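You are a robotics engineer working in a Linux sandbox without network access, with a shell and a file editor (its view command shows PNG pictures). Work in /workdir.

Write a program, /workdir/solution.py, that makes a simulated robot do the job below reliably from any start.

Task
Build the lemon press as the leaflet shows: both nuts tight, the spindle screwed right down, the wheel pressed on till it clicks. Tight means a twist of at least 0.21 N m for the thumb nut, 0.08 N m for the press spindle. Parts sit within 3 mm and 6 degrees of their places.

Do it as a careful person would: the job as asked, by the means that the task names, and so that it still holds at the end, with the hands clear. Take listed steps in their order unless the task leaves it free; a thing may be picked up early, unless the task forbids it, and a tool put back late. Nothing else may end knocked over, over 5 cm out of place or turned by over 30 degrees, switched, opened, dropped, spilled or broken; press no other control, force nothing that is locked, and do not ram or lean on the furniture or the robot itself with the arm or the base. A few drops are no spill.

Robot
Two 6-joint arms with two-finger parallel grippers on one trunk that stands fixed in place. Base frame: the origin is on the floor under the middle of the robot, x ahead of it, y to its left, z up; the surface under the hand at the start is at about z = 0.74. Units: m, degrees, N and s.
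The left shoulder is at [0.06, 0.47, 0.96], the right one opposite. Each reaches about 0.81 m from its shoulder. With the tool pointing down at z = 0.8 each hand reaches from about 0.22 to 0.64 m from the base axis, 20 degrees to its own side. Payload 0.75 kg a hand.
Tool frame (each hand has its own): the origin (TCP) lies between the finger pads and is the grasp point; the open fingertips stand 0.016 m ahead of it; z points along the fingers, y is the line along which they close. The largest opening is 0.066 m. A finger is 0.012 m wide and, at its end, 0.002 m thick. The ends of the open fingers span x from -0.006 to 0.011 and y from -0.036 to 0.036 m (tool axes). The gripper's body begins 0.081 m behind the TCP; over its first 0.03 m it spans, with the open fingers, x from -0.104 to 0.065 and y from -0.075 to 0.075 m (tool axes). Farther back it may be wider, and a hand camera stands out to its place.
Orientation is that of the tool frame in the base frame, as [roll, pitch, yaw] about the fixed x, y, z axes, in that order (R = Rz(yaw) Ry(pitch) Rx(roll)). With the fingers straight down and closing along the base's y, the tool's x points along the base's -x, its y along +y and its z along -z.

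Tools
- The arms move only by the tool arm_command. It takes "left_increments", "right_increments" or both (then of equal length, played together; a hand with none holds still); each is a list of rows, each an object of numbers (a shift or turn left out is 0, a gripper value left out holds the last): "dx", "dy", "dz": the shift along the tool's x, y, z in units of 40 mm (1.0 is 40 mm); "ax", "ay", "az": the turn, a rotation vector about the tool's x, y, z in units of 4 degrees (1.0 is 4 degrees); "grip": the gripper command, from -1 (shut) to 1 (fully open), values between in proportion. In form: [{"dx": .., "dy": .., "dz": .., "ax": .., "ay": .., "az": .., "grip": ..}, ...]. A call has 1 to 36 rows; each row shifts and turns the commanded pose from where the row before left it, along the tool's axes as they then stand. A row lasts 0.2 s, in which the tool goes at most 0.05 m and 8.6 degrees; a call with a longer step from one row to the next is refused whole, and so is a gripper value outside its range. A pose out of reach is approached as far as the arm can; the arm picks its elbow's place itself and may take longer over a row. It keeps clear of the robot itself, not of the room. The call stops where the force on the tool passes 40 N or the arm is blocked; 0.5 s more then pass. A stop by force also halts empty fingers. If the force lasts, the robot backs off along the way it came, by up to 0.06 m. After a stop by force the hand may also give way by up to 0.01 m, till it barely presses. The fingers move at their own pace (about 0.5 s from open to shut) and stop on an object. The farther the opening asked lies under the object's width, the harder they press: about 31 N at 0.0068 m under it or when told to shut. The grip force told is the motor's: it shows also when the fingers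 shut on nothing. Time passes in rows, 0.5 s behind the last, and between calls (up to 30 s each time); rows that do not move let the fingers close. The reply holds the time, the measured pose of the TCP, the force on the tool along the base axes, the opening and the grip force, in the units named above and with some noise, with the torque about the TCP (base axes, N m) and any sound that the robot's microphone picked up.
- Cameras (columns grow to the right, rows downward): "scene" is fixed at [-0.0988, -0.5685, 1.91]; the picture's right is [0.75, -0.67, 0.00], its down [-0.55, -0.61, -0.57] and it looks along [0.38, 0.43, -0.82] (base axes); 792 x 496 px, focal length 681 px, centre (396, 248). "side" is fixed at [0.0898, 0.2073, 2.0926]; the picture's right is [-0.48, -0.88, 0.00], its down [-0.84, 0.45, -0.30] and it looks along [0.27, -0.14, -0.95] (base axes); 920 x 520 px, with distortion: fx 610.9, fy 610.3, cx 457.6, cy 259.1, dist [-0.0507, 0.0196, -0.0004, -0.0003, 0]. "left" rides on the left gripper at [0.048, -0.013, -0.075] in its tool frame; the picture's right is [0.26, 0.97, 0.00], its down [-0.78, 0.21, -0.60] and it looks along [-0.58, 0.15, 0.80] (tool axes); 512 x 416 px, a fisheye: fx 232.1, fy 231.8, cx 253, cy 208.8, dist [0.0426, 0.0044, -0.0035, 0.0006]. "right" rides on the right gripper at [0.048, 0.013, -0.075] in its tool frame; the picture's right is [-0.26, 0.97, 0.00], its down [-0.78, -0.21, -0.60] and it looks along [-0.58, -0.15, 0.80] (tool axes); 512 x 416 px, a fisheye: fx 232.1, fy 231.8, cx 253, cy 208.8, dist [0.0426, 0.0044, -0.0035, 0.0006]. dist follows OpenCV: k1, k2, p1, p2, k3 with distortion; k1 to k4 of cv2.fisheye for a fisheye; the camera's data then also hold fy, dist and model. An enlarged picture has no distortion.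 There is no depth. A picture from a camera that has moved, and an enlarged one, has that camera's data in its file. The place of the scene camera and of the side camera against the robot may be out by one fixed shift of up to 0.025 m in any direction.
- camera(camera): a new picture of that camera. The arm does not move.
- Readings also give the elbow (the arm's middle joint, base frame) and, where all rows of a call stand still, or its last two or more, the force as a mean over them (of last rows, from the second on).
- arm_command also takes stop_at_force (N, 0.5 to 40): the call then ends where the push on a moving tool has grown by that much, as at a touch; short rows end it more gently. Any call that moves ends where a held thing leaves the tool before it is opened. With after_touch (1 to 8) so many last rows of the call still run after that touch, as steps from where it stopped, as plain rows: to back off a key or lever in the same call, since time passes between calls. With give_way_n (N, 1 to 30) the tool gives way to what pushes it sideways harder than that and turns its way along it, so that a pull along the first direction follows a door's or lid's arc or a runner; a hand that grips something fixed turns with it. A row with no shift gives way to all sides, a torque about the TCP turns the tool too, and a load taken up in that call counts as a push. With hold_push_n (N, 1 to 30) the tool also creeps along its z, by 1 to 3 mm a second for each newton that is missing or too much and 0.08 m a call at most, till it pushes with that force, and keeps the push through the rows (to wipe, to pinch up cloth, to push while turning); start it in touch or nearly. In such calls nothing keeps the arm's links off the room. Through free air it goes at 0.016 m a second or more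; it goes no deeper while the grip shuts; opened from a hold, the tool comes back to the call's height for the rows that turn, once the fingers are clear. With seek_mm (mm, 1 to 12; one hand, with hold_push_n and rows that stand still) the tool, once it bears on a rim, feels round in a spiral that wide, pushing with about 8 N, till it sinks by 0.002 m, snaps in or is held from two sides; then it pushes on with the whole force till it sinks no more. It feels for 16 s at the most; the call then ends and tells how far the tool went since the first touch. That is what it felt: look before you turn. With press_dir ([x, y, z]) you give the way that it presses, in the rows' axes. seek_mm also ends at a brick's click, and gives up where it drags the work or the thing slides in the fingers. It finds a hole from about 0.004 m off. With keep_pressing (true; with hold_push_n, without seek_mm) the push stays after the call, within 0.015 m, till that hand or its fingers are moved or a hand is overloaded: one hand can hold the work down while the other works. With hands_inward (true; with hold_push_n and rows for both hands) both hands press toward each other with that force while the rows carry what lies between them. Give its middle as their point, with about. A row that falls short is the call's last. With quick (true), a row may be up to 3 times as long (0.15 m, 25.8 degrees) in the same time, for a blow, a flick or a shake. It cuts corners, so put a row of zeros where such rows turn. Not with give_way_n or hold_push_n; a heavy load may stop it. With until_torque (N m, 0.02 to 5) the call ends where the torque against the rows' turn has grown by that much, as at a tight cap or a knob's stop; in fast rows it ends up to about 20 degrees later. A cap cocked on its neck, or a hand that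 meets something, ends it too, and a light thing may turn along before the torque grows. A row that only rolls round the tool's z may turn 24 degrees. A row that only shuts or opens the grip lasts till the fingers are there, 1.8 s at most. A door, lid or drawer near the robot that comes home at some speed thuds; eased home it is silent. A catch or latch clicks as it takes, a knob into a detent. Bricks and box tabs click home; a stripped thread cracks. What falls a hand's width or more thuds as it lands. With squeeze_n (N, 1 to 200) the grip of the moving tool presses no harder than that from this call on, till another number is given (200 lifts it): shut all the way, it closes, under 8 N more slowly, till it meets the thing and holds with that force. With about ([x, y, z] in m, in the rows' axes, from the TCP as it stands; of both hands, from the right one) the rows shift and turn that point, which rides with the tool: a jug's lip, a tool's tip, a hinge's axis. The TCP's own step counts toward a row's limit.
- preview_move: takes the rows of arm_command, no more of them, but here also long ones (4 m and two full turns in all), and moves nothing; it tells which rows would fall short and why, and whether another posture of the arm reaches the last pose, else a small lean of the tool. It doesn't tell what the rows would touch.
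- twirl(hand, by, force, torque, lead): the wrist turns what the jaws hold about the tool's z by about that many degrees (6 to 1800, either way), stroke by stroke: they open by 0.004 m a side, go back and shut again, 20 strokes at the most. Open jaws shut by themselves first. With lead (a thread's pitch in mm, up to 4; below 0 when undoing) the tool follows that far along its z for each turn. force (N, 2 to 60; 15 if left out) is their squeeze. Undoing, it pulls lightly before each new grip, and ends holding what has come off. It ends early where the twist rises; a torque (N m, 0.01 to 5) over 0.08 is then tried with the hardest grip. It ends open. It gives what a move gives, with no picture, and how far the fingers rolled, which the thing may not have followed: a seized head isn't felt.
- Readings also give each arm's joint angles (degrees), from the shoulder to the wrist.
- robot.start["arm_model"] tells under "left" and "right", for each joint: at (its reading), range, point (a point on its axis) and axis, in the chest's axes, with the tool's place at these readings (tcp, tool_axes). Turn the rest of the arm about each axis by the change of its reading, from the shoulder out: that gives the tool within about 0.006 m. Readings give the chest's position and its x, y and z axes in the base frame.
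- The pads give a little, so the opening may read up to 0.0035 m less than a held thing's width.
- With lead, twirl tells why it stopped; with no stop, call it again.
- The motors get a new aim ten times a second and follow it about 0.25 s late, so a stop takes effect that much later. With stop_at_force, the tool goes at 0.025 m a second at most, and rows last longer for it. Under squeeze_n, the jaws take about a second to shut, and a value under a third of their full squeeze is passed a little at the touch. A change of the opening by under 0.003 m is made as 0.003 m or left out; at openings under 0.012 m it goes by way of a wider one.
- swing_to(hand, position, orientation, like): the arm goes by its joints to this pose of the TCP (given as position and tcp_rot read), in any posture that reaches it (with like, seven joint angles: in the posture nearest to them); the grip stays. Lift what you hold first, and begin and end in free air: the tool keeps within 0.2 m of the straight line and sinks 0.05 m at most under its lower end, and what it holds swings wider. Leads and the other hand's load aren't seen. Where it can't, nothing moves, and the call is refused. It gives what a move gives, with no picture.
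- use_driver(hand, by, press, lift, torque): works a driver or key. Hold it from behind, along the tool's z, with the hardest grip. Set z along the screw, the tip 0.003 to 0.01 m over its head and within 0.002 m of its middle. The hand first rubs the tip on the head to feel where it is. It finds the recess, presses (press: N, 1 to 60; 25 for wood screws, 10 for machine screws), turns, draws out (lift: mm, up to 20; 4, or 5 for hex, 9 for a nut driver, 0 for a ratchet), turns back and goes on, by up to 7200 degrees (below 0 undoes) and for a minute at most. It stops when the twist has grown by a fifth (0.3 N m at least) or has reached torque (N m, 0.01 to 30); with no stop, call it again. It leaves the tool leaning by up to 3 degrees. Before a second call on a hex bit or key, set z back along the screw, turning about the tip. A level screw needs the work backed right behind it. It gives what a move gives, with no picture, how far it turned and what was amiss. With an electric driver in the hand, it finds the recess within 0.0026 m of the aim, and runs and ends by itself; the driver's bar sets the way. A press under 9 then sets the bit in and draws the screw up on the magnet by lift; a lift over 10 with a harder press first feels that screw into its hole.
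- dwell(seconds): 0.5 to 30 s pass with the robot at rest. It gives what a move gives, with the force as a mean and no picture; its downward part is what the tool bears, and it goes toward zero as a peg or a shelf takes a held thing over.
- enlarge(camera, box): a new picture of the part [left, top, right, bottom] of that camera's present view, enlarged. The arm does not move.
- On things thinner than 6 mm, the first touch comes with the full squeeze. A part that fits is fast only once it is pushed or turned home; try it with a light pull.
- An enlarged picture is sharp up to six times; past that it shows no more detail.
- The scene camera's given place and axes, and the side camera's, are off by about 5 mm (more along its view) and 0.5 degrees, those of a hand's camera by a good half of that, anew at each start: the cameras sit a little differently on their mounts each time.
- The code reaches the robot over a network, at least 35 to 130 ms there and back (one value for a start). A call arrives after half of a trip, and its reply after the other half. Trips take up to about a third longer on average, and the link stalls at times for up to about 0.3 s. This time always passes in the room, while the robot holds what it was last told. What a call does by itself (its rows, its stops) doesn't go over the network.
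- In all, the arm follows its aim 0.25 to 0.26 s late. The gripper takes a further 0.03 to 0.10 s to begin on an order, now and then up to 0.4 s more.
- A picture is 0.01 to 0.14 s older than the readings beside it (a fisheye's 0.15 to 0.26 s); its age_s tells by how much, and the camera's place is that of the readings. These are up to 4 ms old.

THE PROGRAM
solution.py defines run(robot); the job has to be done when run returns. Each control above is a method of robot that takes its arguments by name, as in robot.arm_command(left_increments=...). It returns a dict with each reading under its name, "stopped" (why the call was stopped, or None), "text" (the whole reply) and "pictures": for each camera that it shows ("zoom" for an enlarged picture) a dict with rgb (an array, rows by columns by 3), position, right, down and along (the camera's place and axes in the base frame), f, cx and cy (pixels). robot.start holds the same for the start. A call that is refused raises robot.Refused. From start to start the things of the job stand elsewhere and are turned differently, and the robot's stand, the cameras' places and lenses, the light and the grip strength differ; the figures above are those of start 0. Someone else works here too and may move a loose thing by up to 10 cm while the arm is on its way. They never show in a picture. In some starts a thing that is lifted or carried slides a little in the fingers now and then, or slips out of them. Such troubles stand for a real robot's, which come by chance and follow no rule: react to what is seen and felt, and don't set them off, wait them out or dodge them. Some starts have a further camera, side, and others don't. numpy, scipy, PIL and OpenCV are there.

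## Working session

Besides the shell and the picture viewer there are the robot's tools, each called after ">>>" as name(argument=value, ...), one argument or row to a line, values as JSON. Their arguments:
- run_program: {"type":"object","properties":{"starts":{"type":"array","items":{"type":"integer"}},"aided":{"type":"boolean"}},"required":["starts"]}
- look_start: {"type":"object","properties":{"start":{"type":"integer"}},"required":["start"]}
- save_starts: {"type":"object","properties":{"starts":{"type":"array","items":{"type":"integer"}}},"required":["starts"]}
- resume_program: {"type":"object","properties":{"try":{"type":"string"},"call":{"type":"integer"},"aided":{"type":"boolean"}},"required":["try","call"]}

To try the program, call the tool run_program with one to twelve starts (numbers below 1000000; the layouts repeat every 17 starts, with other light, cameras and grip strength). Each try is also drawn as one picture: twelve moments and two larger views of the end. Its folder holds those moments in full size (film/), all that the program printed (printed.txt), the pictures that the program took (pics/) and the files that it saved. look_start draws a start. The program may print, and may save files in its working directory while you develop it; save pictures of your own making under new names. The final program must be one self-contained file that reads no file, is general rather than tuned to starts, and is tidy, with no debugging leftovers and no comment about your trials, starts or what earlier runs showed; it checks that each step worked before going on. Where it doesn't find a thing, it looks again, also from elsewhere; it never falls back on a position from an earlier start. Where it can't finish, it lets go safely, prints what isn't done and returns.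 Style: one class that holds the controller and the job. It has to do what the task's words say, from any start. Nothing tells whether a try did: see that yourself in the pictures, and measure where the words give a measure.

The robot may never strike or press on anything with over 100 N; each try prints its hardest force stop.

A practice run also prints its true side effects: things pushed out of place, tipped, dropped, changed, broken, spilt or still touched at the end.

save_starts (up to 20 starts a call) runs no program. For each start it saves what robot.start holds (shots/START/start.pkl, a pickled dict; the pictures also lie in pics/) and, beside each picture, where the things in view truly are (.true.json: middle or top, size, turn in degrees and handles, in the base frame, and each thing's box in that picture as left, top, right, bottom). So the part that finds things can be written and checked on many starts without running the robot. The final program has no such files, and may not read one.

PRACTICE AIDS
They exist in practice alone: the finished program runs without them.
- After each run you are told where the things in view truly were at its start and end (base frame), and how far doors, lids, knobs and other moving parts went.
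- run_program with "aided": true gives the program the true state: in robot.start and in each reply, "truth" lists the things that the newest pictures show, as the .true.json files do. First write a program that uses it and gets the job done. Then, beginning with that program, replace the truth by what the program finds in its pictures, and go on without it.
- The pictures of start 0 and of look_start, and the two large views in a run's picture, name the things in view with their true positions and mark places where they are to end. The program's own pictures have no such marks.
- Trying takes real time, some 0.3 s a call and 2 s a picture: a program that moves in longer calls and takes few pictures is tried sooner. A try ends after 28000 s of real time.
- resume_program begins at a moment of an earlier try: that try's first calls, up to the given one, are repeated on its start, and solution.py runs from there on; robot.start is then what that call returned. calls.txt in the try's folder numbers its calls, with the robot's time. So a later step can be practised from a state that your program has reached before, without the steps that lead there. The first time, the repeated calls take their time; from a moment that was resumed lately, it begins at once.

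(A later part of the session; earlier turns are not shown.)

```bash
cd /workdir && cat src/30_belief.py src/40_vision.py
```

```text
# ---------------------------------------------------------------------------------------------- the controller

CAMERA_MOUNT = {"left": pose_of([48.2, -12.8, -74.7, -31.15, -24.0, 72.45]),
                "right": pose_of([48.2, 12.8, -74.7, -25.7, -33.35, 100.8])}
OFFSET_SPREAD = np.array([1.8, 0.8, 0.8, 4.0, 2.5, 2.5])
PLAY = np.array([0.06, 0.08, 0.08, 0.1, 0.12, 0.12])
JOINT_SCATTER = np.array([0.06, 0.14, 0.15, 0.06, 0.09, 0.08])
STIFFNESS = np.array([4.0, 4.5, 4.4, 0.9, 3.0, 0.18])
FLAT = np.array([1, 1, 0, 0, 0, 1])
SLIP = np.array([0.5, 0.1, 0.5, 0.6, 0.8, 0.4])
SEAT_DOUBTS = [0.7, 0.7, 2, 1.5, 1.5, 1], [3, 3, 6, 5, 5, 5]
BOTH = ("left", "right")
AWAY = shift(z=-5000)
PLATFORM = np.array([(x, y, z) for y in range(-620, 621, 10) for x, z in ((185, 800), (185, 820), (185, 840), (160, 840), (130, 840))], float)
STAND_OFF, RISE, HOVER, RELEASE, STROKE = 40.0, 20.0, 22.0, 5.0, 290.0
LIGHT_GRIP, HARD_GRIP = 13, 200
PECKS = [(0, 0), (0, 0), (1.2, 0), (-0.6, 1), (-0.6, -1), (-2, 0), (1, 1.7), (1, -1.7)]
# Rounds of places (x, y, z, tilt) from which each hand looks at its half of the table.
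STATIONS = [[(375, 370, 1000, 0), (450, 420, 970, 14), (430, 200, 980, 16), (345, 90, 990, 0)],
            [(400, 500, 950, 10), (470, 300, 950, 28), (380, 250, 950, 4), (310, 400, 960, -4), (400, 60, 960, 15)]]


class PressBuilder:
    class Trouble(Exception):
        """A step did not work out."""

    def __init__(self, robot):
        self.robot = robot
        self.covariance = np.zeros((0, 0))
        self.bodies = []
        self.clutter = PLATFORM
        self.shapes = {"base": base_shape(), "pan": pan_shape(), "rack": rack_shape(), "stave": stave_shape(),
                       "hoop": hoop_shape(), "ram": ram_shape(), "stand": stand_shape(), "tube": tube_shape(),
                       "beam": beam_shape(), "nut": nut_shape(), "spindle": spindle_shape(), "wheel": wheel_shape()}
        self.arms = {side: self.add_arm(side) for side in BOTH}
        (self.base, self.rack, self.pan, self.stand, self.beam, self.wheel, self.hoop, self.ram, *self.nuts, self.spindle) = (
            self.add_body(kind, None, AWAY, np.zeros(6)) for kind in "base rack pan stand beam wheel hoop ram nut nut spindle".split())
        self.staves = [self.add_body("stave", self.rack, slot, [0.6, 0.6, 0.2, 0.3, 0.3, 2]) for slot in RACK_SLOTS]
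        self.tubes = [self.add_body("tube", self.stand, slot, [0.6, 0.6, 0.4, 0.3, 0.3, 0]) for slot in STAND_SLOTS]
        self.lost = None
        self.note(robot.start)

    # ------------------------------------------------------------------------------------------------- belief

    def add_states(self, spread):
        first, count = len(self.covariance), len(spread)
        self.covariance = np.pad(self.covariance, (0, count))
        self.covariance[first:, first:] = np.diag(np.square(spread))
        return slice(first, first + count)

    def add_body(self, kind, parent, pose, spread, shape=None):
        """Adds a thing whose pose is given against its parent: another body, an arm, or None for the room."""
        body = Record(kind=kind, shape=shape or self.shapes.get(kind), parent=parent, pose=pose, rise=RISE,
                      places=[(parent, pose)] if kind in ("stave", "tube") else [], states=self.add_states(spread))
        self.bodies.append(body)
        return body

    def add_arm(self, side):
        """An arm's foot and camera sit a little off, and its joints differ from their readings by offsets and play."""
        arm = Record(kind="arm", side=side, errors=np.zeros(12), joints=np.zeros(6), opening=WIDEST, held=None,
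                     grasp=None, view=None, parked=False,
                     aim=None, aim_known=False, heading=np.zeros(6), trim=np.zeros((2, 6)), table_colour=None,
                     states=self.add_states(np.r_[OFFSET_SPREAD, PLAY]))
        arm.parent = self.add_body("foot", None, shift(*SHOULDER[side]), [4, 4, 3, 0.4, 0.4, 0])
        arm.camera = self.add_body("camera", arm, CAMERA_MOUNT[side], [2.5, 2.5, 2.5, 0.6, 0.6, 0.6])
        arm.palm = self.add_body("palm", arm, np.eye(4), np.zeros(6), palm_shape(-1 if side == "left" else 1))
        arm.fingers = [self.add_body("finger", arm, np.eye(4), np.zeros(6), finger_shape(sign)) for sign in (-1, 1)]
        return arm

    @staticmethod
    def misplacement(arm):
        """The motion that takes an arm from where it is meant to stand to where it stands."""
        return arm.parent.pose @ shift(*-SHOULDER[arm.side])

    def pose_for(self, arm, joints):
        """Where the tool truly is when the joints read so."""
        return self.misplacement(arm) @ tool_pose(arm.side, joints + arm.errors[:6] + arm.errors[6:])

    def joints_for(self, arm, pose):
        """What the joints read when the tool truly is there; None if it is out of reach."""
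        joints = solve_joints(arm.side, invert(self.misplacement(arm)) @ pose)
        return None if joints is None else joints - arm.errors[:6] - arm.errors[6:]

    def where(self, body):
        """The believed pose in the base frame; for an arm that of its tool."""
        if body is None:
            return np.eye(4)
        return self.pose_for(body, body.joints) if body.kind == "arm" else self.where(body.parent) @ body.pose

    def sensitivity(self, body):
        """The body's twist in the base frame for a unit of each state."""
        matrix = np.zeros((6, len(self.covariance)))
        while body is not None:
            if body.kind == "arm":
                twists = joint_twists(body.side, body.joints + body.errors[:6])
                matrix[:, body.states] = np.tile(adjoint(self.misplacement(body)) @ twists, 2)
            else:
                matrix[:, body.states] = adjoint(self.where(body))
            body = body.parent
        return matrix

    def relative_sensitivity(self, body, other):
        """The same for the body's motion against another, in the body's own axes."""
        return adjoint(invert(self.where(body))) @ (self.sensitivity(body) - self.sensitivity(other))

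    def correct(self, change):
        for arm in self.arms.values():
            arm.errors = arm.errors + change[arm.states]
        for body in self.bodies:
            if change[body.states].any():
                body.pose = body.pose @ pose_of(change[body.states])

    def put(self, body, parent, pose, spread, kept=np.zeros(6)):
        """Gives a body a new parent and pose. Kept and spread, both in the parent's axes, tell which of its
        former errors stay with it and how large the new ones are."""
        axes = np.kron(np.eye(2), pose[:3, :3])
        former = self.relative_sensitivity(body, parent)
        change = np.eye(len(self.covariance))
        change[body.states] = axes.T @ np.diag(kept) @ axes @ former
        self.covariance = change @ self.covariance @ change.T
        body.parent, body.pose = parent, pose
        self.loosen(body, spread)

    def loosen(self, body, spread):
        """Adds doubt about a body's pose, in its parent's axes; a load turns about the fingertips."""
        pivot = shift(3, 0, 8) if body.parent is not None and body.parent.kind == "arm" else shift(*body.pose[:3, 3])
        axes = adjoint(invert(body.pose) @ pivot)
        axes[5] *= body.kind not in ROUND
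        self.covariance[body.states, body.states] += axes @ np.diag(np.square(spread)) @ axes.T

    def note(self, reply):
        """Takes over the readings of a reply."""
        self.latest = Record(stances=[], heard=str(reply.get("heard", "")))
        for side, arm in self.arms.items():
            pose = shift(*np.multiply(reply[side + "_position"], 1000))
            pose[:3, :3] = Rotation.from_euler("xyz", reply[side + "_tcp_rot"], degrees=True).as_matrix()
            joints = solve_joints(side, pose)
            if joints is None:
                joints = np.delete(reply[side + "_joint angles"], 2)
            if arm.aim is None or reply.get("stopped"):
                arm.aim, arm.aim_known = joints, False
            arm.opening, arm.grip_force = reply[side + "_grip_width"] * 1000, reply[side + "_grip_force"]
            self.latest.stances.append((joints, arm.opening))
        self.revisit(self.latest)
        return reply

    def set_joints(self, arm, joints):
        """What is known of the joints' play fades as they move."""
        kept = np.full(6, np.exp(-np.abs(joints - arm.joints).max() / 15))
        play = np.arange(6, 12) + arm.states.start
        arm.joints = joints
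        arm.errors[6:] *= kept
        self.covariance[play] *= kept[:, None]
        self.covariance[:, play] *= kept
        self.covariance[play, play] += (1 - kept ** 2) * PLAY ** 2

    # ------------------------------------------------------------------------------------------------- vision

    def make_view(self, picture, camera):
        image = cv2.GaussianBlur(picture["rgb"].astype(np.float32), (0, 0), 0.7)
        return Record(picture=picture, camera=camera, image=image, slopes={}, colours={}, stances=self.latest.stances)

    def revisit(self, moment):
        """Poses the arms, in the belief, as they stood at a view or a reply."""
        for arm, (joints, opening) in zip(self.arms.values(), moment.stances):
            self.set_joints(arm, joints)
            for sign, finger in zip((-1, 1), arm.fingers):
                finger.pose = shift(y=sign * opening / 2)

    @staticmethod
    def project(picture, points):
        """Pixels for points given in the camera's axes."""
        flat = points[..., :2]
        if picture.get("model") == "fisheye":
            angle = np.arctan2(length(flat), points[..., 2])
            flat = unit(flat) * (angle * np.polyval([*picture["dist"][::-1], 1], angle ** 2))[..., None]
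        else:
            flat = flat / np.maximum(points[..., 2:], 1e-6)
        return flat * [picture["f"], picture.get("fy", picture["f"])] + [picture["cx"], picture["cy"]]

    @staticmethod
    def in_frame(picture, pixels):
        height, width = picture["rgb"].shape[:2]
        inside = np.all((pixels > 4) & (pixels < [width - 5, height - 5]), axis=-1)
        if picture.get("model") == "fisheye":
            inside &= length(pixels - [picture["cx"], picture["cy"]]) < 0.49 * width
        return inside

    @staticmethod
    def blocked(planes, points, eye, margin):
        """Which points cannot be seen from the eye, for solids that are grown by the margin."""
        normals, size = planes[..., :3].reshape(-1, 3).T, (len(points), *planes.shape[:2])
        room = (margin - planes[..., 3].ravel() - points @ normals).reshape(size)
        rate = ((eye - points) @ normals).reshape(size)
        cross = room / np.where(rate == 0, 1e-9, rate)
        return np.any(np.where(rate < 0, cross, 0).max(axis=2) < np.where(rate >= 0, cross, 1).min(axis=2), axis=1)

    def screens(self, camera, body):
        """The shapes that may stand between a camera and a body, as (shape, pose, margin)."""
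        eye, middle = self.where(camera)[:3, 3], place_points(self.where(body), body.shape.middle)
        found = []
        for other in self.bodies:
            if other.shape is None or other is body or (other.kind == "palm" and other.parent is camera.parent):
                continue
            pose = self.where(other)
            centre = place_points(pose, other.shape.middle)
            share = np.clip((centre - eye) @ (middle - eye) / length(middle - eye) ** 2, 0, 1)
            if length(eye + share * (middle - eye) - centre) < other.shape.radius + share * body.shape.radius:
                found.append((other.shape, pose, 1.0 if other.kind in ("finger", "palm") else -0.3))
        return found

    def visible(self, view, shape, pose, points, screens):
        """Which points of a shape show in the view, with the shape at a pose in the camera's axes."""
        seen = self.in_frame(view.picture, self.project(view.picture, place_points(pose, points)))
        camera = self.where(view.camera)
        for other, other_pose, margin in [(shape, camera @ pose, -0.35)] + screens:
            to_other = invert(other_pose) @ camera
            seen[seen] = ~self.blocked(other.planes, place_points(to_other @ pose, points[seen]), to_other[:3, 3], margin)
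        return seen

    def edges(self, view, shape, pose, screens):
        """The points and tangents of the shape's edges and outlines that show in the view."""
        eye = invert(pose)[:3, 3]
        points, tangents = [shape.points], [shape.tangents]
        toward = eye[:2] - shape.cylinders[:, :2]
        spread = np.arccos(np.minimum(shape.cylinders[:, 3] / length(toward), 1))
        for sign in (-1, 1):
            angle = np.arctan2(toward[:, 1], toward[:, 0]) + sign * spread
            points.append(shape.cylinders[:, :3] + shape.cylinders[:, 3:] * np.c_[np.cos(angle), np.sin(angle), 0 * angle])
            tangents.append(np.tile(UP, (len(angle), 1)))
        points, tangents = np.vstack(points), np.vstack(tangents)
        keep = length(np.cross(unit(points - eye), tangents)) > 0.15
        keep[keep] = self.visible(view, shape, pose, points[keep], screens)
        return points[keep], tangents[keep]

    def pixel_flow(self, view, pose, points):
        """The points' pixels, and how these move for a unit of each twist of the shape."""
        pixels = self.project(view.picture, place_points(pose, points))
        moved = [self.project(view.picture, place_points(pose @ pose_of(step), points)) for step in 0.01 * np.eye(6)]
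        return pixels, (np.stack(moved, axis=2) - pixels[..., None]) / 0.01

    def pixel_normals(self, view, pose, points, tangents):
        along = unit(self.project(view.picture, place_points(pose, points + 0.02 * tangents))
                     - self.project(view.picture, place_points(pose, points)))
        return along[:, ::-1] * [-1, 1]

    @staticmethod
    def slopes(view, blur):
        """The strength of the picture's edges across eight directions, less what all directions share."""
        if blur not in view.slopes:
            image = np.log(cv2.GaussianBlur(view.image, (0, 0), 0.6 * blur) + 25)
            across, down = cv2.Sobel(image, -1, 1, 0) / 8, cv2.Sobel(image, -1, 0, 1) / 8
            maps = np.stack([length(across * float(np.cos(a)) + down * float(np.sin(a))) for a in np.arange(8) * np.pi / 8])
            maps = maps / (maps.max(axis=0) + 0.06 / blur)
            view.slopes[blur] = maps - maps.mean(axis=0)
        return view.slopes[blur]

    def search_edges(self, view, pose, points, tangents, root):
        """Searches the likely poses (pose + root @ offset) on ever finer grids for the best overlap of edges."""
        pick = np.linspace(0, len(points) - 1, min(len(points), 160)).astype(int)
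        points, tangents = points[pick], tangents[pick]
        height, width = view.image.shape[:2]
        offset, reach = np.zeros(6), None
        while True:
            here = pose @ pose_of(root @ offset)
            pixels, flow = self.pixel_flow(view, here, points)
            normals = self.pixel_normals(view, here, points, tangents)
            if reach is None:
                _, spread, axes = np.linalg.svd((flow @ root).reshape(-1, 6) / np.sqrt(len(points)), full_matrices=False)
                reach = 3 * spread
            if reach.max() < 4:
                return offset
            step = next(s for s in (2, 3, 4, 6, 8, 12, 16, 24, 32, 64) if np.prod(2 * (reach // s) + 1) < 30000 or s == 64)
            ticks = [np.arange(-(r // step), r // step + 1) * step / max(s, 1e-9) for r, s in zip(reach, spread)]
            trials = np.stack(np.meshgrid(*ticks), axis=-1).reshape(-1, 6) @ axes
            moved = (trials @ (flow @ root).reshape(-1, 6).T + pixels.ravel() + 0.5).astype(np.int32)
            direction = np.round(np.arctan2(normals[:, 1], normals[:, 0]) * 8 / np.pi).astype(int) % 8
            score = self.slopes(view, step)[direction, moved[:, 1::2].clip(0, height - 1), moved[:, ::2].clip(0, width - 1)]
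            offset = offset + trials[np.argmax(score.mean(axis=1) - 0.004 * np.sum((offset + trials) ** 2, axis=1))]
            reach = np.minimum(reach, 1.5 * step if step > 2 else 0)

    @staticmethod
    def match_edges(view, pixels, normals, spread):
        """For each point, the distance along its normal to the likeliest edge, and that edge's strength."""
        reach = int(2 * spread) + 2
        ticks = np.arange(-reach - 1, reach + 2)
        profile = 0
        for aside in (-1.5, 0, 1.5):
            at = (pixels + aside * normals[:, ::-1] * [1, -1])[:, None] + ticks[:, None] * normals[:, None]
            profile += cv2.remap(view.image, at.astype(np.float32), None, cv2.INTER_LINEAR, borderMode=cv2.BORDER_REPLICATE)
        slope = length((profile[:, 2:] - profile[:, :-2]) / (profile.mean(axis=1, keepdims=True) + 75)) / 2
        before, here, after = slope[:, :-2], slope[:, 1:-1], slope[:, 2:]
        score = ((here >= before) & (here > after)) * np.minimum(here, 0.2) * np.exp(-0.5 * (ticks[2:-2] / spread) ** 2)
        rows, best = np.arange(len(pixels)), score.argmax(axis=1)
        before, here, after = before[rows, best], here[rows, best], after[rows, best]
        fraction = np.clip(0.5 * (before - after) / np.minimum(before - 2 * here + after, -1e-9), -0.5, 0.5)
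        return ticks[2:-2][best] + fraction, np.clip((here - 0.012) / 0.04, 0, 1) * (score[rows, best] > 0)

    def fit(self, view, body):
        """Fits a body's edges to a view, within what the belief allows; None if too little of it shows."""
        start = invert(self.where(view.camera)) @ self.where(body)
        screens = self.screens(view.camera, body)
        points, tangents = self.edges(view, body.shape, start, screens)
        if len(points) < 15:
            return None
        matrix = self.relative_sensitivity(body, view.camera)
        matrix[5] *= body.kind not in ROUND
        floor = np.square(np.r_[[0.12] * 3, [0.15 / body.shape.radius / RADIAN] * 3])
        root = np.linalg.cholesky(matrix @ self.covariance @ matrix.T + np.diag(floor))
        offset = self.search_edges(view, start, points, tangents, root)
        for spread in (3.0, 2.0, 1.5, 1.2):
            pose = start @ pose_of(root @ offset)
            if spread > 1.8:
                points, tangents = self.edges(view, body.shape, pose, screens)
                if len(points) < 15:
                    return None
            pixels, flow = self.pixel_flow(view, pose, points)
            normals = self.pixel_normals(view, pose, points, tangents)
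            distance, strength = self.match_edges(view, pixels, normals, spread)
            flow = np.einsum("ni,nij->nj", normals, flow)
            noise = np.hypot(0.35, 0.25 * length(flow[:, :3]))
            flow, step = flow @ root, np.zeros(6)
            for tolerance in np.geomspace(spread, 0.5 * spread, 4):
                miss = (distance - flow @ step) / np.maximum(tolerance, 1.5 * noise)
                weight = strength / (1 + miss ** 2) ** 2 / noise ** 2 * min(0.4, 60 / len(points))
                information = flow.T @ (flow * weight[:, None]) + np.eye(6)
                step = np.linalg.solve(information, flow.T @ (weight * distance) - offset)
            offset = offset + step
        agreeing = (np.abs(distance - flow @ step) < 2 * noise) & (strength > 0.1)
        return Record(pose=start @ pose_of(root @ offset), offset=offset, information=information,
                      gain=np.linalg.solve(root, matrix @ self.covariance).T, share=agreeing.mean(), count=len(points))

    def observe(self, view, body):
        """Updates the belief from a body's edges in a view. Gives the share of them that it saw, or 0 for too few."""
        for _ in range(3):
            fit = self.fit(view, body)
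            if fit is None or fit.share < 0.4 or length(fit.offset) > 7:
                return 0.0
            before = self.where(view.camera), self.where(body)
            self.correct(fit.gain @ fit.offset)
            if np.abs(twist_between(invert(before[0]) @ before[1], fit.pose)).max() < 4:
                break
        self.covariance -= fit.gain @ (np.eye(6) - np.linalg.inv(fit.information)) @ fit.gain.T
        return fit.share
```

```bash
cd /workdir && cat src/45_find.py src/50_motion.py
```

```text
    # ------------------------------------------------------------------------------------------------ finding

    def colours(self, view):
        """For each colour, how likely each pixel has it. Dark pixels, those of the robot, tell nothing."""
        if not view.colours:
            image = np.log(view.image + 8)
            features = np.dstack([image[..., 0] - image[..., 1], image[..., 2] - image[..., 1], image[..., 1]])
            arm = view.camera.parent
            lit = features[image[..., 1] > 4]
            if arm.table_colour is None:
                blueness = lit[:, 1] - np.abs(lit[:, 0] + 0.15)
                arm.table_colour = np.median(lit[blueness > np.percentile(blueness, 85)], axis=0)
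            alike = lit[length((lit - arm.table_colour) / [0.06, 0.06, 0.8]) < 1]
            if len(alike) > 8000:
                arm.table_colour = np.median(alike, axis=0)
            features -= arm.table_colour
            match = {name: np.exp(-0.5 * np.sum(np.square((features - np.float32(mean)) / np.float32(spread)), axis=2))
                     for name, (mean, spread) in COLOURS.items()}
            view.colours = {name: value / (value + 0.06 + (name != "table") * match["table"]) for name, value in match.items()}
            view.colours["dark"] = np.clip((arm.table_colour[2] - 1.0 - image.max(axis=2)) / 0.25, 0, 1)
        return view.colours

    def members(self, body):
        """The body and all that it carries."""
        return [body] + [member for other in self.bodies if other.parent is body for member in self.members(other)]

    def skin_of(self, body, pose):
        """Points, normals and colours of the skin of a body and all that it carries, with the body at a pose."""
        move = pose @ invert(self.where(body))
        parts = [(member.shape, move @ self.where(member)) for member in self.members(body)]
        return (np.vstack([place_points(at, shape.skin) for shape, at in parts]),
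                np.vstack([shape.normals @ at[:3, :3].T for shape, at in parts]),
                np.concatenate([shape.colours for shape, _ in parts]))

    def template(self, body, resting):
        """Some points of a resting body and of the table around it, as (point, colour, weight)."""
        points, normals, colours = self.skin_of(body, resting)
        picks = np.flatnonzero(normals[:, 2] > -0.3)
        picks = picks[spread_out(points[picks] * [1, 1, 0.5], 70)]
        plan = np.zeros((160, 160), np.uint8)
        plan[tuple(np.round(points[:, :2].T / 2).astype(int) + 80)] = 1
        distance = cv2.distanceTransform(1 - cv2.morphologyEx(plan, cv2.MORPH_CLOSE, np.ones((3, 3))), cv2.DIST_L2, 5)
        halo = at_height(2.0 * (np.argwhere(np.abs(distance - 3.2) < 0.5) - 80), 0)
        halo = halo[spread_out(halo, 50)]
        return ([(points[k], colours[k], 0.6 / len(picks)) for k in picks]
                + [(point, "table", 0.4 / len(halo)) for point in halo])

    def layer(self, view, colour, grid):
        """How well a colour fits what the view shows at each point of a grid."""
        colours = self.colours(view)
        pixels = self.project(view.picture, place_points(invert(self.where(view.camera)), grid)).astype(np.float32)
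        return cv2.remap(np.maximum(colours[colour], 0.45 * colours["dark"]), pixels, None, cv2.INTER_LINEAR, borderValue=0.45)

    def candidates(self, view, body, restings):
        """The resting poses at which the body's colours fit a view best, as (score, pose, view)."""
        self.revisit(view)
        camera, cell, found = self.where(view.camera), 3.0, []
        height = camera[2, 3] - TABLE
        centre = camera[:2, 3] + 0.6 * height * camera[:2, 2]
        size, pad = 2 * int((60 + 0.7 * height) / cell) + 1, int((length(body.shape.corners).max() + 25) / cell)
        ticks = (np.arange(size + 2 * pad) - size // 2 - pad) * cell
        grid = np.stack(np.meshgrid(centre[0] + ticks, centre[1] + ticks, [TABLE], indexing="ij"), axis=-1)[:, :, 0]
        table = cv2.morphologyEx(np.uint8(self.layer(view, "table", grid) > 0.6), cv2.MORPH_OPEN, np.ones((5, 5)))
        if table.any():
            cv2.fillConvexPoly(table, cv2.convexHull(cv2.findNonZero(table)), 1)
        on_top = cv2.distanceTransform(table, cv2.DIST_L2, 3)[pad:-pad, pad:-pad] * cell > 0.5 * body.shape.half[:2].min()
        for resting, period in restings:
            points, colours, weights = zip(*self.template(body, resting))
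            keys = [(colour, 5 * round(point[2] / 5)) for point, colour in zip(points, colours)]
            layers = {(colour, z): self.layer(view, colour, np.float32(grid + z * UP)) for colour, z in set(keys)}
            if body is self.rack:
                layers.update({(colour, z): np.maximum(*(self.layer(view, name, grid + z * UP) for name in ("brown", "wood")))
                               for colour, z in layers if colour != "table"})
            for yaw in np.linspace(0, period, 4 * int(period * RADIAN * body.shape.radius / 28) or 1, endpoint=False):
                score = np.zeros((size, size), np.float32)
                cells = np.round(turned(np.array(points)[:, :2], yaw) / cell).astype(int) + pad
                for (i, j), key, weight in zip(cells, keys, weights):
                    score += weight * layers[key][i:i + size, j:j + size]
                for i, j in np.argwhere(on_top & (score > 0.52) & (score == cv2.dilate(score, np.ones((9, 9))))):
                    found.append((score[i, j], on_table(*grid[i + pad, j + pad, :2], yaw) @ resting, view))
        return found

    def silhouette(self, view, bodies):
        """The pixels of a view that these bodies cover."""
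        covered = np.zeros(view.image.shape[:2], np.uint8)
        for body in bodies:
            pose = invert(self.where(view.camera)) @ self.where(body)
            for corners in (place_points(pose, corners) for corners, _ in body.shape.solids):
                if unit(corners)[:, 2].min() > -0.2:
                    cv2.fillConvexPoly(covered, cv2.convexHull(np.int32(self.project(view.picture, corners) + 0.5)), 1)
        return covered

    def resemblance(self, view, bodies):
        """How much of a body shows in a view, how far that has its colours, and how far its outline ends them."""
        to_camera, colours = invert(self.where(view.camera)), self.colours(view)
        outline = self.silhouette(view, bodies)
        shown, matching = [], []
        for member in bodies:
            shape, pose = member.shape, to_camera @ self.where(member)
            facing = np.sum(unit(invert(pose)[:3, 3] - shape.skin) * shape.normals, axis=1) > 0.25
            picks = np.flatnonzero(facing)[::max(1, facing.sum() // 150)]
            own = [screen for screen in self.screens(view.camera, member) if screen[2] < 0]
            pixels = self.project(view.picture, place_points(pose, shape.skin[picks]))
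            column, row = np.int32(pixels + 0.5).clip(0, np.subtract(outline.shape[::-1], 1)).T
            lit = self.in_frame(view.picture, pixels) & (colours["dark"][row, column] < 0.5)
            seen = lit & self.visible(view, shape, pose, shape.skin[picks], own)
            shown += list(lit)
            matching += [colours[name][r, c] for name, r, c in zip(shape.colours[picks][seen], row[seen], column[seen])]
        distance = cv2.distanceTransform(1 - outline, cv2.DIST_L2, 3)
        halo = (distance > 2) & (distance < 5) & (colours["dark"] < 0.5)
        if len(matching) < 10 or halo.sum() < 10:
            return 0.0, 0.0, 0.0
        return np.mean(shown), np.mean(matching), colours["table"][halo].mean()

    def remember(self):
        """A function that takes the belief back to what it is now."""
        covariance, errors = self.covariance.copy(), [(arm.joints, arm.errors.copy()) for arm in self.arms.values()]
        places = [(body.parent, body.pose) for body in self.bodies]

        def recall():
            self.covariance = covariance.copy()
            for arm, (joints, values) in zip(self.arms.values(), errors):
                arm.joints, arm.errors = joints, values.copy()
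            for body, place in zip(self.bodies, places):
                body.parent, body.pose = place
        return recall

    def evidence(self, view, body):
        """Updates the belief from a view that may show the body. Positive if it does, negative if it should and does not."""
        self.revisit(view)
        distance = length(self.where(body)[:3, 3] - self.where(view.camera)[:3, 3])
        if distance > 450 + body.shape.radius or self.resemblance(view, self.members(body))[0] < 0.5:
            return 0.0
        recall = self.remember()
        share = self.observe(view, body)
        shown, matching, outline = self.resemblance(view, self.members(body))
        score = min(share + matching + outline - 1.9, 4 * (matching - 0.5))
        if score <= 0 or not share:
            recall()
            score = -0.3
        return score * shown ** 2 * 350 / max(distance, 200)

    def find(self, body, views, restings):
        """Searches views for a body that rests on the table. True if it was found; the belief then holds it."""
        others = cKDTree(self.obstacles(body, *self.arms.values())[len(self.clutter):])
        guesses = []
        for guess in sorted((guess for view in views for guess in self.candidates(view, body, restings)), key=lambda guess: -guess[0]):
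            if len(guesses) == 6 or (guesses and guess[0] < guesses[0][0] - 0.15):
                break
            if (all(length(place_points(guess[1] - other[1], body.shape.corners)).max() > 12 + 0.3 * body.shape.radius
                    for other in guesses)
                    and np.mean(others.query(place_points(guess[1], body.shape.skin[::9]))[0] < 8) < 0.25):
                guesses.append(guess)
        recall = best = self.remember()
        best_score = 0.15
        for _, pose, first in guesses:
            self.revisit(first)
            self.put(body, first.camera, invert(self.where(first.camera)) @ pose, np.zeros(6))
            self.put(body, None, pose, FLAT * [6, 6, 0, 0, 0, 220 / body.shape.radius], kept=FLAT)
            score = self.evidence(first, body)
            if score >= 0:
                score += sum(self.evidence(view, body) for view in views if view is not first)
            if score > best_score:
                best, best_score = self.remember(), score
            recall()
        best()
        if best is not recall and body is self.pan:
            self.find_spout(views)
        self.revisit(self.latest)
        return best is not recall

    def find_spout(self, views):
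        """The pan looks much the same from all four sides; its spout tells which way it stands."""
        spout, scores = self.pan.shape.skin[self.pan.shape.skin[:, 1] < -75], np.zeros(4)
        quarters = [self.pan.pose @ turn("z", angle) for angle in range(0, 360, 90)]
        for view in views:
            self.revisit(view)
            scores += self.layer(view, "cream", np.array([place_points(pose, spout) for pose in quarters])).mean(axis=1)
        self.put(self.pan, None, quarters[scores.argmax()], FLAT * 0.5, kept=FLAT)

    # ------------------------------------------------------------------------------------------------- motion

    @staticmethod
    def leads(arm, joints):
        """How far the aim has to lead each joint to overcome friction and weight: moving down, and moving up."""
        links = link_poses(arm.side, joints)
        lever = np.mean([length((links[k][:3, 3] - SHOULDER[arm.side])[:2]) for k in (3, 6)])
        elbow = (links[2][:2, 3] - SHOULDER[arm.side][:2]) @ links[0][:2, 0]
        down = [-0.14, -0.95 - 0.0018 * elbow - 0.0022 * lever, -0.72, -0.1, -0.22, -0.14]
        return np.array([down, [0.14, -0.3, -0.03, 0.1, 0.26, 0.14]]) + arm.trim

    def aims_along(self, arm, path):
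        """The aims that make the joints follow a path of joint readings, one for each row."""
        aims, aim, last = [], arm.aim, arm.joints
        for joints in path:
            moving = np.abs(joints - last) > 0.04
            arm.heading = np.where(moving, np.sign(joints - last), arm.heading)
            down, up = self.leads(arm, joints)
            lead = np.where(arm.heading > 0, up, down)
            if not aims and abs((last + lead - aim)[1]) > 0.8 and moving[1]:
                aims.append(np.where(moving, last + 0.85 * lead + 0.15 * (aim - last), aim))
            aim, last = np.where(moving, joints + lead, aim), np.where(moving, joints, last)
            aims.append(aim)
        return aims

    @staticmethod
    def rows_to(arm, aim):
        """The rows of arm_command that take the arm's aim to other joint angles."""
        for count in itertools.count(1):
            poses = [tool_pose(arm.side, joints) for joints in np.linspace(arm.aim, aim, count + 1)]
            steps = np.array([twist_between(*pair) for pair in zip(poses, poses[1:])])
            if length(steps[:, :3]).max() < 49 and length(steps[:, 3:]).max() < 8.5:
                arm.aim = aim
                return [dict(zip(("dx", "dy", "dz", "ax", "ay", "az"), (step / [40, 40, 40, 4, 4, 4]).tolist()))
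                        for step in steps]

    def play(self, moves, opening=None, **options):
        """Moves arms through their aims, given as (arm, aims), and raises Trouble if the robot stops the call."""
        rows = {arm.side: [row for aim in aims for row in self.rows_to(arm, aim)] for arm, aims in moves}
        count = max(map(len, rows.values()))
        for side_rows in rows.values():
            side_rows += [{"dx": 0.0}] * (count - len(side_rows))
            if opening is not None:
                side_rows[0] = dict(side_rows[0], grip=float(np.clip(2 * opening / WIDEST - 1, -1, 1)))
        for first in range(0, count, 36):
            reply = self.note(self.robot.arm_command(
                **{side + "_increments": side_rows[first:first + 36] for side, side_rows in rows.items()}, **options))
            if reply["stopped"]:
                raise self.Trouble(f"the arm was stopped: {reply['stopped']}")
            if "out of reach" in reply["text"] or "leant on" in reply["text"]:
                for arm, _ in moves:
                    arm.aim, arm.aim_known = arm.joints, False
                raise self.Trouble("the arm could not go where it was sent")
        return reply

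    def follow(self, arm, path, opening=None, rest=0, **options):
        aims = self.aims_along(arm, path)
        return self.play([(arm, aims + aims[-1:] * rest)], opening, **options)

    def set_grip(self, arm, opening, **options):
        return self.play([(arm, [arm.aim])], opening, **options)

    @staticmethod
    def sweep(side, start, end, speed=38.0):
        """Joint angles for each row of a smooth move; the speed is the most millimetres in a row."""
        samples = [tool_pose(side, joints) for joints in np.linspace(start, end, 5)]
        steps = np.array([twist_between(*pair) for pair in zip(samples, samples[1:])])
        count = int(4 * max(length(steps[:, :3]).max() / speed, length(steps[:, 3:]).max() / 7.5)) + 2
        pace = np.minimum(np.minimum(np.arange(count) + 1, count - np.arange(count)), 2.0)
        return list(start + np.outer(np.cumsum(pace) / pace.sum(), end - start))

    def line(self, arm, start, end, speed):
        """Joint readings for each row of a straight move of the tool."""
        step = twist_between(start, end)
        count = int(max(length(step[:3]) / speed, length(step[3:]) / 4)) + 1
        path = [self.joints_for(arm, start @ pose_of(step * (k + 1) / count)) for k in range(count)]
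        if any(joints is None for joints in path):
            raise self.Trouble("a pose is out of reach")
        return path

    def learn_friction(self, arm, before):
        """After a free move: adapts the leads to how far the joints that moved have stayed behind their aims."""
        moved = arm.joints - before
        for joint in np.flatnonzero((np.abs(moved) > 0.25) & (np.sign(moved) == arm.heading)):
            way = int(moved[joint] > 0)
            miss = (arm.aim - arm.joints - self.leads(arm, arm.joints)[way])[joint]
            arm.trim[way, joint] += 0.15 * np.clip(miss, -0.4, 0.4)

    def settle(self, arm, goal, tolerance=0.7, spot=(0, 0, 0), lever=0.0, height=0.35):
        """Corrects the tool's pose at a spot in its axes, by those joints that gain more than their friction spoils.
        The lever tells how far from the spot a turn about the vertical matters, and height how much the height does."""
        weights = np.array([1, 1, height, 0.5, 0.5, max(0.3, lever * RADIAN)])
        for _ in range(4):
            here, before = self.where(arm) @ shift(*spot), arm.joints
            miss = weights * (np.kron(np.eye(2), here[:3, :3]) @ twist_between(here, goal @ shift(*spot)))
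            effects = weights[:, None] * (adjoint(shift(*-here[:3, 3])) @ joint_twists(arm.side, before + arm.errors[:6]))
            options = []
            for used in itertools.product((0, 1), repeat=6):
                change = np.linalg.lstsq(effects * used, miss, rcond=1e-4)[0] * used
                scatter = JOINT_SCATTER * used * np.where(np.sign(change) == arm.heading, 1, 1.7)
                options.append((length(np.r_[miss - effects @ change, scatter * length(effects.T)]), change))
            change = min(options, key=lambda option: option[0])[1]
            if length(miss) < tolerance or not change.any():
                return
            down, up = self.leads(arm, before)
            aim = np.where(np.sign(change) * arm.heading < 0, before + np.where(change > 0, up, down), arm.aim) + change
            arm.heading = np.where(change, np.sign(change), arm.heading)
            self.play([(arm, np.linspace(arm.aim, aim, 4)[1:])])
            self.learn_friction(arm, before)

    def roll(self, arm, degrees, pace=23.0, **options):
        """Turns the wrist alone, clockwise as the tool looks; the pace is the most degrees in a row."""
        count = int(abs(degrees) / pace) + 1
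        arm.aim = arm.aim + np.eye(6)[5] * degrees * JOINT_SIGNS[arm.side]
        return self.note(self.robot.arm_command(**{arm.side + "_increments": [{"az": degrees / count / 4}] * count}, **options))

    def push(self, arm, point, force):
        """Presses straight down at a point, by leading each joint as far as its friction and softness ask."""
        torques = -force * (adjoint(shift(*-point)) @ joint_twists(arm.side, arm.joints))[2] / RADIAN / 1000
        down, up = self.leads(arm, arm.joints)
        aim = arm.joints + (up + down) / 2 + np.clip(torques, -1, 1) * (up - down) / 2 + torques / STIFFNESS
        return self.play([(arm, np.linspace(arm.aim, aim, 5)[1:])])

    def slide(self, arm, goal, speed=12.0, **options):
        """Moves the tool straight to a pose."""
        return self.follow(arm, self.line(arm, self.where(arm), goal, speed), **options)

    def renew_aim(self, arm):
        """In free air: tells the robot the arm's aim outright, after a call that has left it unknown."""
        while not arm.aim_known:
            pose, arm.aim_known = tool_pose(arm.side, arm.aim), True
            self.note(self.robot.swing_to(hand=arm.side, position=(pose[:3, 3] / 1000).tolist(),
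                                          orientation=Rotation.from_matrix(pose[:3, :3]).as_euler("xyz", True).tolist(),
                                          like=np.insert(arm.aim, 2, 0).tolist()))
```

```bash
cd /workdir && cat src/55_plan.py src/65_screw.py
```

```text
    # ----------------------------------------------------------------------------------------------- planning

    def map_clutter(self, views):
        """Finds the table's edges and the room that other things take: all that no view sees the table through."""
        grid = np.stack(np.meshgrid(np.arange(180, 820, 8.0), np.arange(-760, 700, 8.0), TABLE + np.arange(0, 300, 15.0),
                                    indexing="ij"), axis=-1).astype(np.float32)
        free, taken = np.zeros(grid.shape[:3], bool), np.zeros(grid.shape[:2], int)
        for view in views:
            self.revisit(view)
            colours = self.colours(view)
            pixels = self.project(view.picture, place_points(invert(self.where(view.camera)), grid))
            column, row = np.moveaxis(np.int32(pixels + 0.5).clip(0, np.subtract(colours["dark"].shape[::-1], 1)), -1, 0)
            inside = self.in_frame(view.picture, pixels)
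            free |= inside & (cv2.erode(colours["table"], None) > 0.5)[row, column]
            known = self.silhouette(view, [body for body in self.bodies if body.shape and body.kind != "palm"])
            strange = cv2.dilate(np.maximum(np.maximum(colours["table"], colours["dark"]), known), np.ones((5, 5))) < 0.3
            taken += (inside & strange[row, column])[..., 0]
        self.revisit(self.latest)
        bare = grid[cv2.morphologyEx(np.uint8(free[..., 0]), cv2.MORPH_OPEN, np.ones((3, 3))) > 0][:, 0]
        self.front, self.left_edge = np.percentile(bare[:, 0], 0.5) - 6, np.percentile(bare[:, 1], 99.8)
        on_top = (grid[..., 0, 0] > self.front + 12) & (grid[..., 0, 1] < self.left_edge - 12)
        apart = cKDTree(self.obstacles(*self.arms.values())[:, :2]).query(grid[..., 0, :2])[0] > 14
        columns = cv2.morphologyEx(np.uint8((taken > 0) & ~free[..., 0] & on_top & apart), cv2.MORPH_OPEN, np.ones((2, 2)))
        solid = np.logical_and.accumulate(~free, axis=2) & (cv2.dilate(columns, None) > 0)[..., None]
        self.clutter = np.vstack([PLATFORM, grid[solid & ~binary_erosion(solid)] + 7 * UP])

    def obstacles(self, *apart):
        """Points on everything but these bodies and arms and what they carry."""
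        left_out = {id(member) for body in apart for member in self.members(body)}
        return np.vstack([self.clutter] + [place_points(self.where(body), body.shape.skin[body.shape.normals[:, 2] > -0.9])
                                           for body in self.bodies if body.shape and id(body) not in left_out])

    def room(self, arm, pose, opening, points, load=None, grazing=False):
        """How far a hand at a pose, and a load in it, stay from the table and from the points; 30 at most.
        Fingers that are allowed to graze need only just clear the table."""
        parts = [(arm.palm, pose)] + [(finger, pose @ shift(y=sign * opening / 2)) for sign, finger in zip((-1, 1), arm.fingers)]
        least = 30.0
        for part, at in parts + ([(load, pose @ load.pose)] if load else []):
            shape = part.shape
            height = (shape.corners @ at[2, :3]).min() + at[2, 3] - TABLE
            least = min(least, 12 * (height - 1) if grazing and part.kind == "finger" else height)
            near = points[np.abs((points - at[:3, 3]) @ at[:3, 2] - shape.middle[2]) < shape.half[2] + least]
            near = place_points(invert(at), near)
            gaps = (np.abs(near - shape.middle) - shape.half).max(axis=1)
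            least = min(least, gaps.min(initial=30) if part is load else -depth_in(shape.planes, near[gaps < least]).max(initial=-30))
        return least

    def effort(self, arm, poses):
        """How hard a hand finds it to take these poses: stretch, lean and twist. Infinite if it cannot."""
        joints = []
        for pose in poses:
            joints.append(self.joints_for(arm, pose))
            if joints[-1] is None or np.any(joints[-1] < LOWEST_JOINTS) or np.any(joints[-1] > HIGHEST_JOINTS):
                return np.inf
        _, _, elbow, roll, pitch, twist = np.abs(joints).T
        return ((max(0, 55 - elbow.min()) / 22) ** 2 + (angle_between(poses[0][:3, 2], -UP) / 40) ** 2
                + (twist.max() / 170) ** 4 + (roll.max() / 90) ** 2 + max(0, 30 - pitch.min()) / 15)

    @staticmethod
    def pick_poses(pose, rise):
        """The tool's poses for taking a thing: standing off, coming in, grasping, lifting."""
        return [pose @ shift(z=-STAND_OFF), pose @ shift(z=-STAND_OFF / 2), pose, shift(z=rise) @ pose]

    @staticmethod
    def put_poses(pose, goal):
        """The tool's poses for putting a thing in: hovering, going down, letting go, backing off."""
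        return [shift(z=goal.entry + HOVER) @ pose, shift(z=goal.entry / 2 + goal.drop) @ pose,
                shift(z=goal.drop) @ pose, shift(z=goal.drop) @ pose @ shift(z=-STAND_OFF)]

    def plan(self, body, start, goal, fresh=False):
        """The best arm, grasp and seat for taking a body from a pose, or from the hand that holds it, to a goal."""
        holder = next((arm for arm in self.arms.values() if arm.held is body and arm.side in goal.sides and not fresh), None)
        if holder:
            choices = [(holder, Record(**dict(vars(holder.grasp), pose=invert(body.pose))))]
        else:
            choices = [(self.arms[side], grasp) for side in goal.sides for grasp in GRASPS[body.kind] if grasp.use in goal.uses]
        seats, known, options = goal.seat @ np.array(goal.alike), {}, []
        rise = body.rise if fresh or all(arm.held is not body for arm in self.arms.values()) else 0

        def cached(name, arm, pose, compute):
            key = name, arm.side, (pose[:3].round(2) + 0.0).tobytes()
            if key not in known:
                known[key] = compute()
            return known[key]

        for arm, grasp in choices:
            pick = start @ grasp.pose
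            first = 0.0 if holder else self.effort(arm, self.pick_poses(pick, rise)) if pick[2, 2] < -0.55 else np.inf
            if first < np.inf:
                for seat, put in zip(seats, self.where(goal.parent) @ seats @ grasp.pose):
                    if put[2, 2] < -0.55:
                        second = cached("effort", arm, put, lambda: self.effort(arm, self.put_poses(put, goal)))
                        wrist = abs(self.twist_of(arm, put) - self.twist_of(arm, pick)) / 400
                        options.append(Record(cost=first + second + wrist + grasp.cost, arm=arm, grasp=grasp, seat=seat, pick=pick, put=put))
        points = self.obstacles(body, *self.arms.values())
        at_pick = points if rise else self.obstacles(body, self.other(body.parent))
        own, best = place_points(start, body.shape.skin), None
        for option in sorted((option for option in options if option.cost < np.inf), key=lambda option: option.cost):
            if best and option.cost > best.cost - 0.02:
                break
            arm, grasp = option.arm, option.grasp
            room = cached("put", arm, option.put, lambda: min(
                self.room(arm, pose, grasp.width + 2 * RELEASE, points, grazing=True) for pose in self.put_poses(option.put, goal)))
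            if room > 1.2 and not holder:
                room = min(room, cached("pick", arm, option.pick, lambda: min(
                    [self.room(arm, pose, grasp.opening, at_pick, grazing=True) for pose in self.pick_poses(option.pick, rise)]
                    + [30 * (self.room(arm, option.pick, grasp.opening, own) > 1.2)])))
            option.cost += max(0, 7 - room) / 6 + max(0, 18 - room) / 60
            if room > 1.2 and (best is None or option.cost < best.cost):
                best = option
        return best

    @staticmethod
    def twist_of(arm, pose):
        """Roughly the wrist's angle for a pose of the tool."""
        outward = pose[:2, 3] - SHOULDER[arm.side][:2]
        return np.arctan2(outward[0] * pose[1, 1] - outward[1] * pose[0, 1], outward @ pose[:2, 1]) / RADIAN % 360 - 90

    def free_poses(self, body, sides, keep_clear):
        """Poses in which a body has room on the table, those first that are roomy and handy for these arms."""
        spots = np.array(list(itertools.product(np.arange(self.front, 640, 12), np.arange(-620, self.left_edge, 12))))
        others = cKDTree(np.vstack([self.obstacles(body, *self.arms.values())[:, :2], *keep_clear]))

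        def spare(points):
            return np.minimum(others.query(points)[0], np.minimum(points[:, 0] - self.front, self.left_edge - points[:, 1]) + 8)

        room = spare(spots) - body.shape.half[:2].min()
        cost = np.maximum(0, 45 - room) + sum(np.abs(length(spots - SHOULDER[side][:2]) - 420).clip(70) for side in sides) / 3
        tried = []
        for spot in spots[np.argsort(cost)][room[np.argsort(cost)] > 9]:
            if len(tried) < 8 and all(length(spot - other) > 40 for other in tried):
                poses = [on_table(*spot, yaw) @ shift(*-place_points(resting, body.shape.middle)[:2]) @ resting
                         for resting, period in RESTINGS[body.kind] for yaw in range(0, period or 1, 30)]
                poses = [pose for pose in poses if spare(place_points(pose, body.shape.skin[::5])[:, :2]).min() > 9]
                tried += [spot] * bool(poses)
                yield from poses

    def raised(self, arm, pose, height, pull):
        """Joint readings for the tool lifted to a height and drawn toward the shoulder, at least by the pull."""
        inward = unit((SHOULDER[arm.side] - pose[:3, 3]) * [1, 1, 0])
        for distance in np.arange(pull, 300, 10):
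            joints = self.joints_for(arm, shift(*inward * distance + max(0, height - pose[2, 3]) * UP) @ pose)
            if joints is not None and joints[2] > LOWEST_JOINTS[2]:
                return joints
        return self.joints_for(arm, pose)

    def route(self, arm, goal, opening):
        """Joint readings, one for each row, that take the tool to a pose clear of everything."""
        start, end, points = self.where(arm), self.line(arm, goal, goal, 1)[0], self.obstacles(arm)
        slack = [self.room(arm, pose, opening, points, arm.held) - 3 for pose in (start, goal)]
        routes = []
        for height, (slant, pull) in itertools.product(TABLE + np.array([0, 70, 110, 150, 190, 230, 280, 330]),
                                                       ((0, 0), (0, 70), (30, 30), (70, 70), (0, 160), (30, 160))):
            stops = [arm.joints] + [self.raised(arm, pose, height, draw) for pose, draw in
                                    ((start, slant), (start, pull), (goal, pull), (goal, slant))] + [end]
            routes.append([joints for pair in zip(stops, stops[1:]) if np.abs(pair[1] - pair[0]).max() > 0.3
                           for joints in self.sweep(arm.side, *pair)] or [end])
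        for margin, path in itertools.product((22, 12, 5), sorted(routes, key=len)):
            for k in np.argsort(np.arange(len(path)) % 4, kind="stable"):
                pose = self.pose_for(arm, path[k])
                away = [length(pose[:3, 3] - at[:3, 3]) + angle_between(pose[:3, 0], at[:3, 0]) for at in (start, goal)]
                if self.room(arm, pose, opening, points, arm.held) < min(margin, *(slack + 0.1 * np.array(away))):
                    break
            else:
                return path
        raise self.Trouble("there is no clear way for the hand")

    def travel(self, arm, goal, opening=None):
        """Takes the tool to a pose through free air."""
        self.renew_aim(arm)
        path = self.route(arm, goal, max(arm.opening, opening or 0))
        before = path[max(0, len(path) - 3)]
        self.follow(arm, path, opening, rest=1)
        self.learn_friction(arm, before)
        arm.parked = False

    def park(self, *arms):
        for arm in arms:
            if not arm.parked:
                self.travel(arm, leaning(arm.side, SHOULDER[arm.side] * [1, 0.8, 1] + [190, 0, 50]))
                arm.parked = True

    # ----------------------------------------------------------------------------------------------- screwing

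    @staticmethod
    def wound(arm):
        """How far the wrist has turned from the beginning of a stroke."""
        return arm.joints[5] * JOINT_SIGNS[arm.side][5] + STROKE / 2

    def stroke(self, arm, degrees, pace=23.0, **options):
        """Turns what the fingers hold and gives the twist that it then resists with."""
        reply = self.roll(arm, degrees, pace, **options)
        return max(reply[arm.side + "_ft_torque"][2], options.get("until_torque", 0) if reply["stopped"] else 0)

    def start_thread(self, arm, goal, seat):
        """Sets the load on its thread, gives it the first turn under a light push and opens the fingers."""
        body, seat = arm.held, seat @ turn("z", self.wound(arm))
        self.travel(arm, self.above(arm, goal, seat, goal.entry + HOVER))
        self.watch_load(arm, goal.marks)
        self.enter(arm, goal, seat)
        self.lower(arm, self.above(arm, goal, seat, goal.thread - 3))
        self.roll(arm, STROKE, until_torque=0.2)
        self.watch_load(arm)
        height = (invert(self.where(goal.parent)) @ self.where(body))[2, 3]
        self.put(body, goal.parent, shift(*seat[:2, 3], height), [0.2, 0.2, 1, 0.2, 0.2, 0])
        arm.held = None
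        self.slide(arm, self.where(arm))
        self.set_grip(arm, arm.grasp.opening)

    def take_thread(self, arm, body, goal, squeeze):
        """Winds the wrist back and shuts the fingers on a part that sits on its thread, wherever the hand is."""
        grasp = next(grasp for grasp in GRASPS[body.kind] if grasp.use == "twirl")

        def wound_back():
            pose = self.where(body) @ grasp.pose
            joints = self.line(arm, pose, pose, 1)[0]
            return pose @ turn("z", -joints[5] * JOINT_SIGNS[arm.side][5] - STROKE / 2)

        if length(self.where(arm)[:3, 3] - wound_back()[:3, 3]) > 12:
            self.park(self.other(arm))
            self.close_in(arm, body, Record(**dict(vars(grasp), pose=invert(self.where(body)) @ wound_back())))
        if arm.opening < grasp.width + 4:
            self.set_grip(arm, grasp.opening)
        self.renew_aim(arm)
        self.roll(arm, -self.wound(arm))
        self.loosen(body, [0, 0, 1 + goal.pitch / 2, 0, 0, 0])
        if not self.sight(self.look(arm), body):
            self.let_go(arm, grasp.opening)
            self.lost = body
            raise self.Trouble(f"the {body.kind} is not on its thread")
        self.settle(arm, wound_back(), 0.9, height=0.6)
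        self.set_grip(arm, 0, squeeze_n=squeeze)
        if abs(arm.opening + 1 - grasp.width) > 3:
            self.let_go(arm, grasp.opening)
            raise self.Trouble(f"the fingers missed the {body.kind}")

    def screw_home(self, body, goal):
        """Runs a part down its thread with a light grip, then tightens it in small steps, well past its torque."""
        arm = self.arms[min(goal.sides, key=lambda side: length(self.where(body)[:3, 3] - SHOULDER[side]))]
        try:
            for _ in range(int(1.5 * goal.thread / goal.pitch * 360 / STROKE) + 3):
                self.take_thread(arm, body, goal, LIGHT_GRIP)
                if self.stroke(arm, STROKE, until_torque=0.13) >= 0.13:
                    break
            else:
                raise self.Trouble(f"the {body.kind} does not come to its stop")
            self.take_thread(arm, body, goal, goal.grip)
            twists = []
            while len(twists) < 13 and max(twists, default=0) < goal.torque + 0.13:
                twists.append(self.stroke(arm, 2))
            self.roll(arm, (arm.joints - arm.aim)[5] * JOINT_SIGNS[arm.side][5])
        finally:
            self.set_grip(arm, 2 * body.shape.half[0] + 14, squeeze_n=HARD_GRIP)
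        if body.pose[2, 3] > goal.seat[2, 3] + 3 or max(twists) < goal.torque + 0.06:
            raise self.Trouble(f"the {body.kind} is not tight")
        self.let_go(arm, arm.opening)
```

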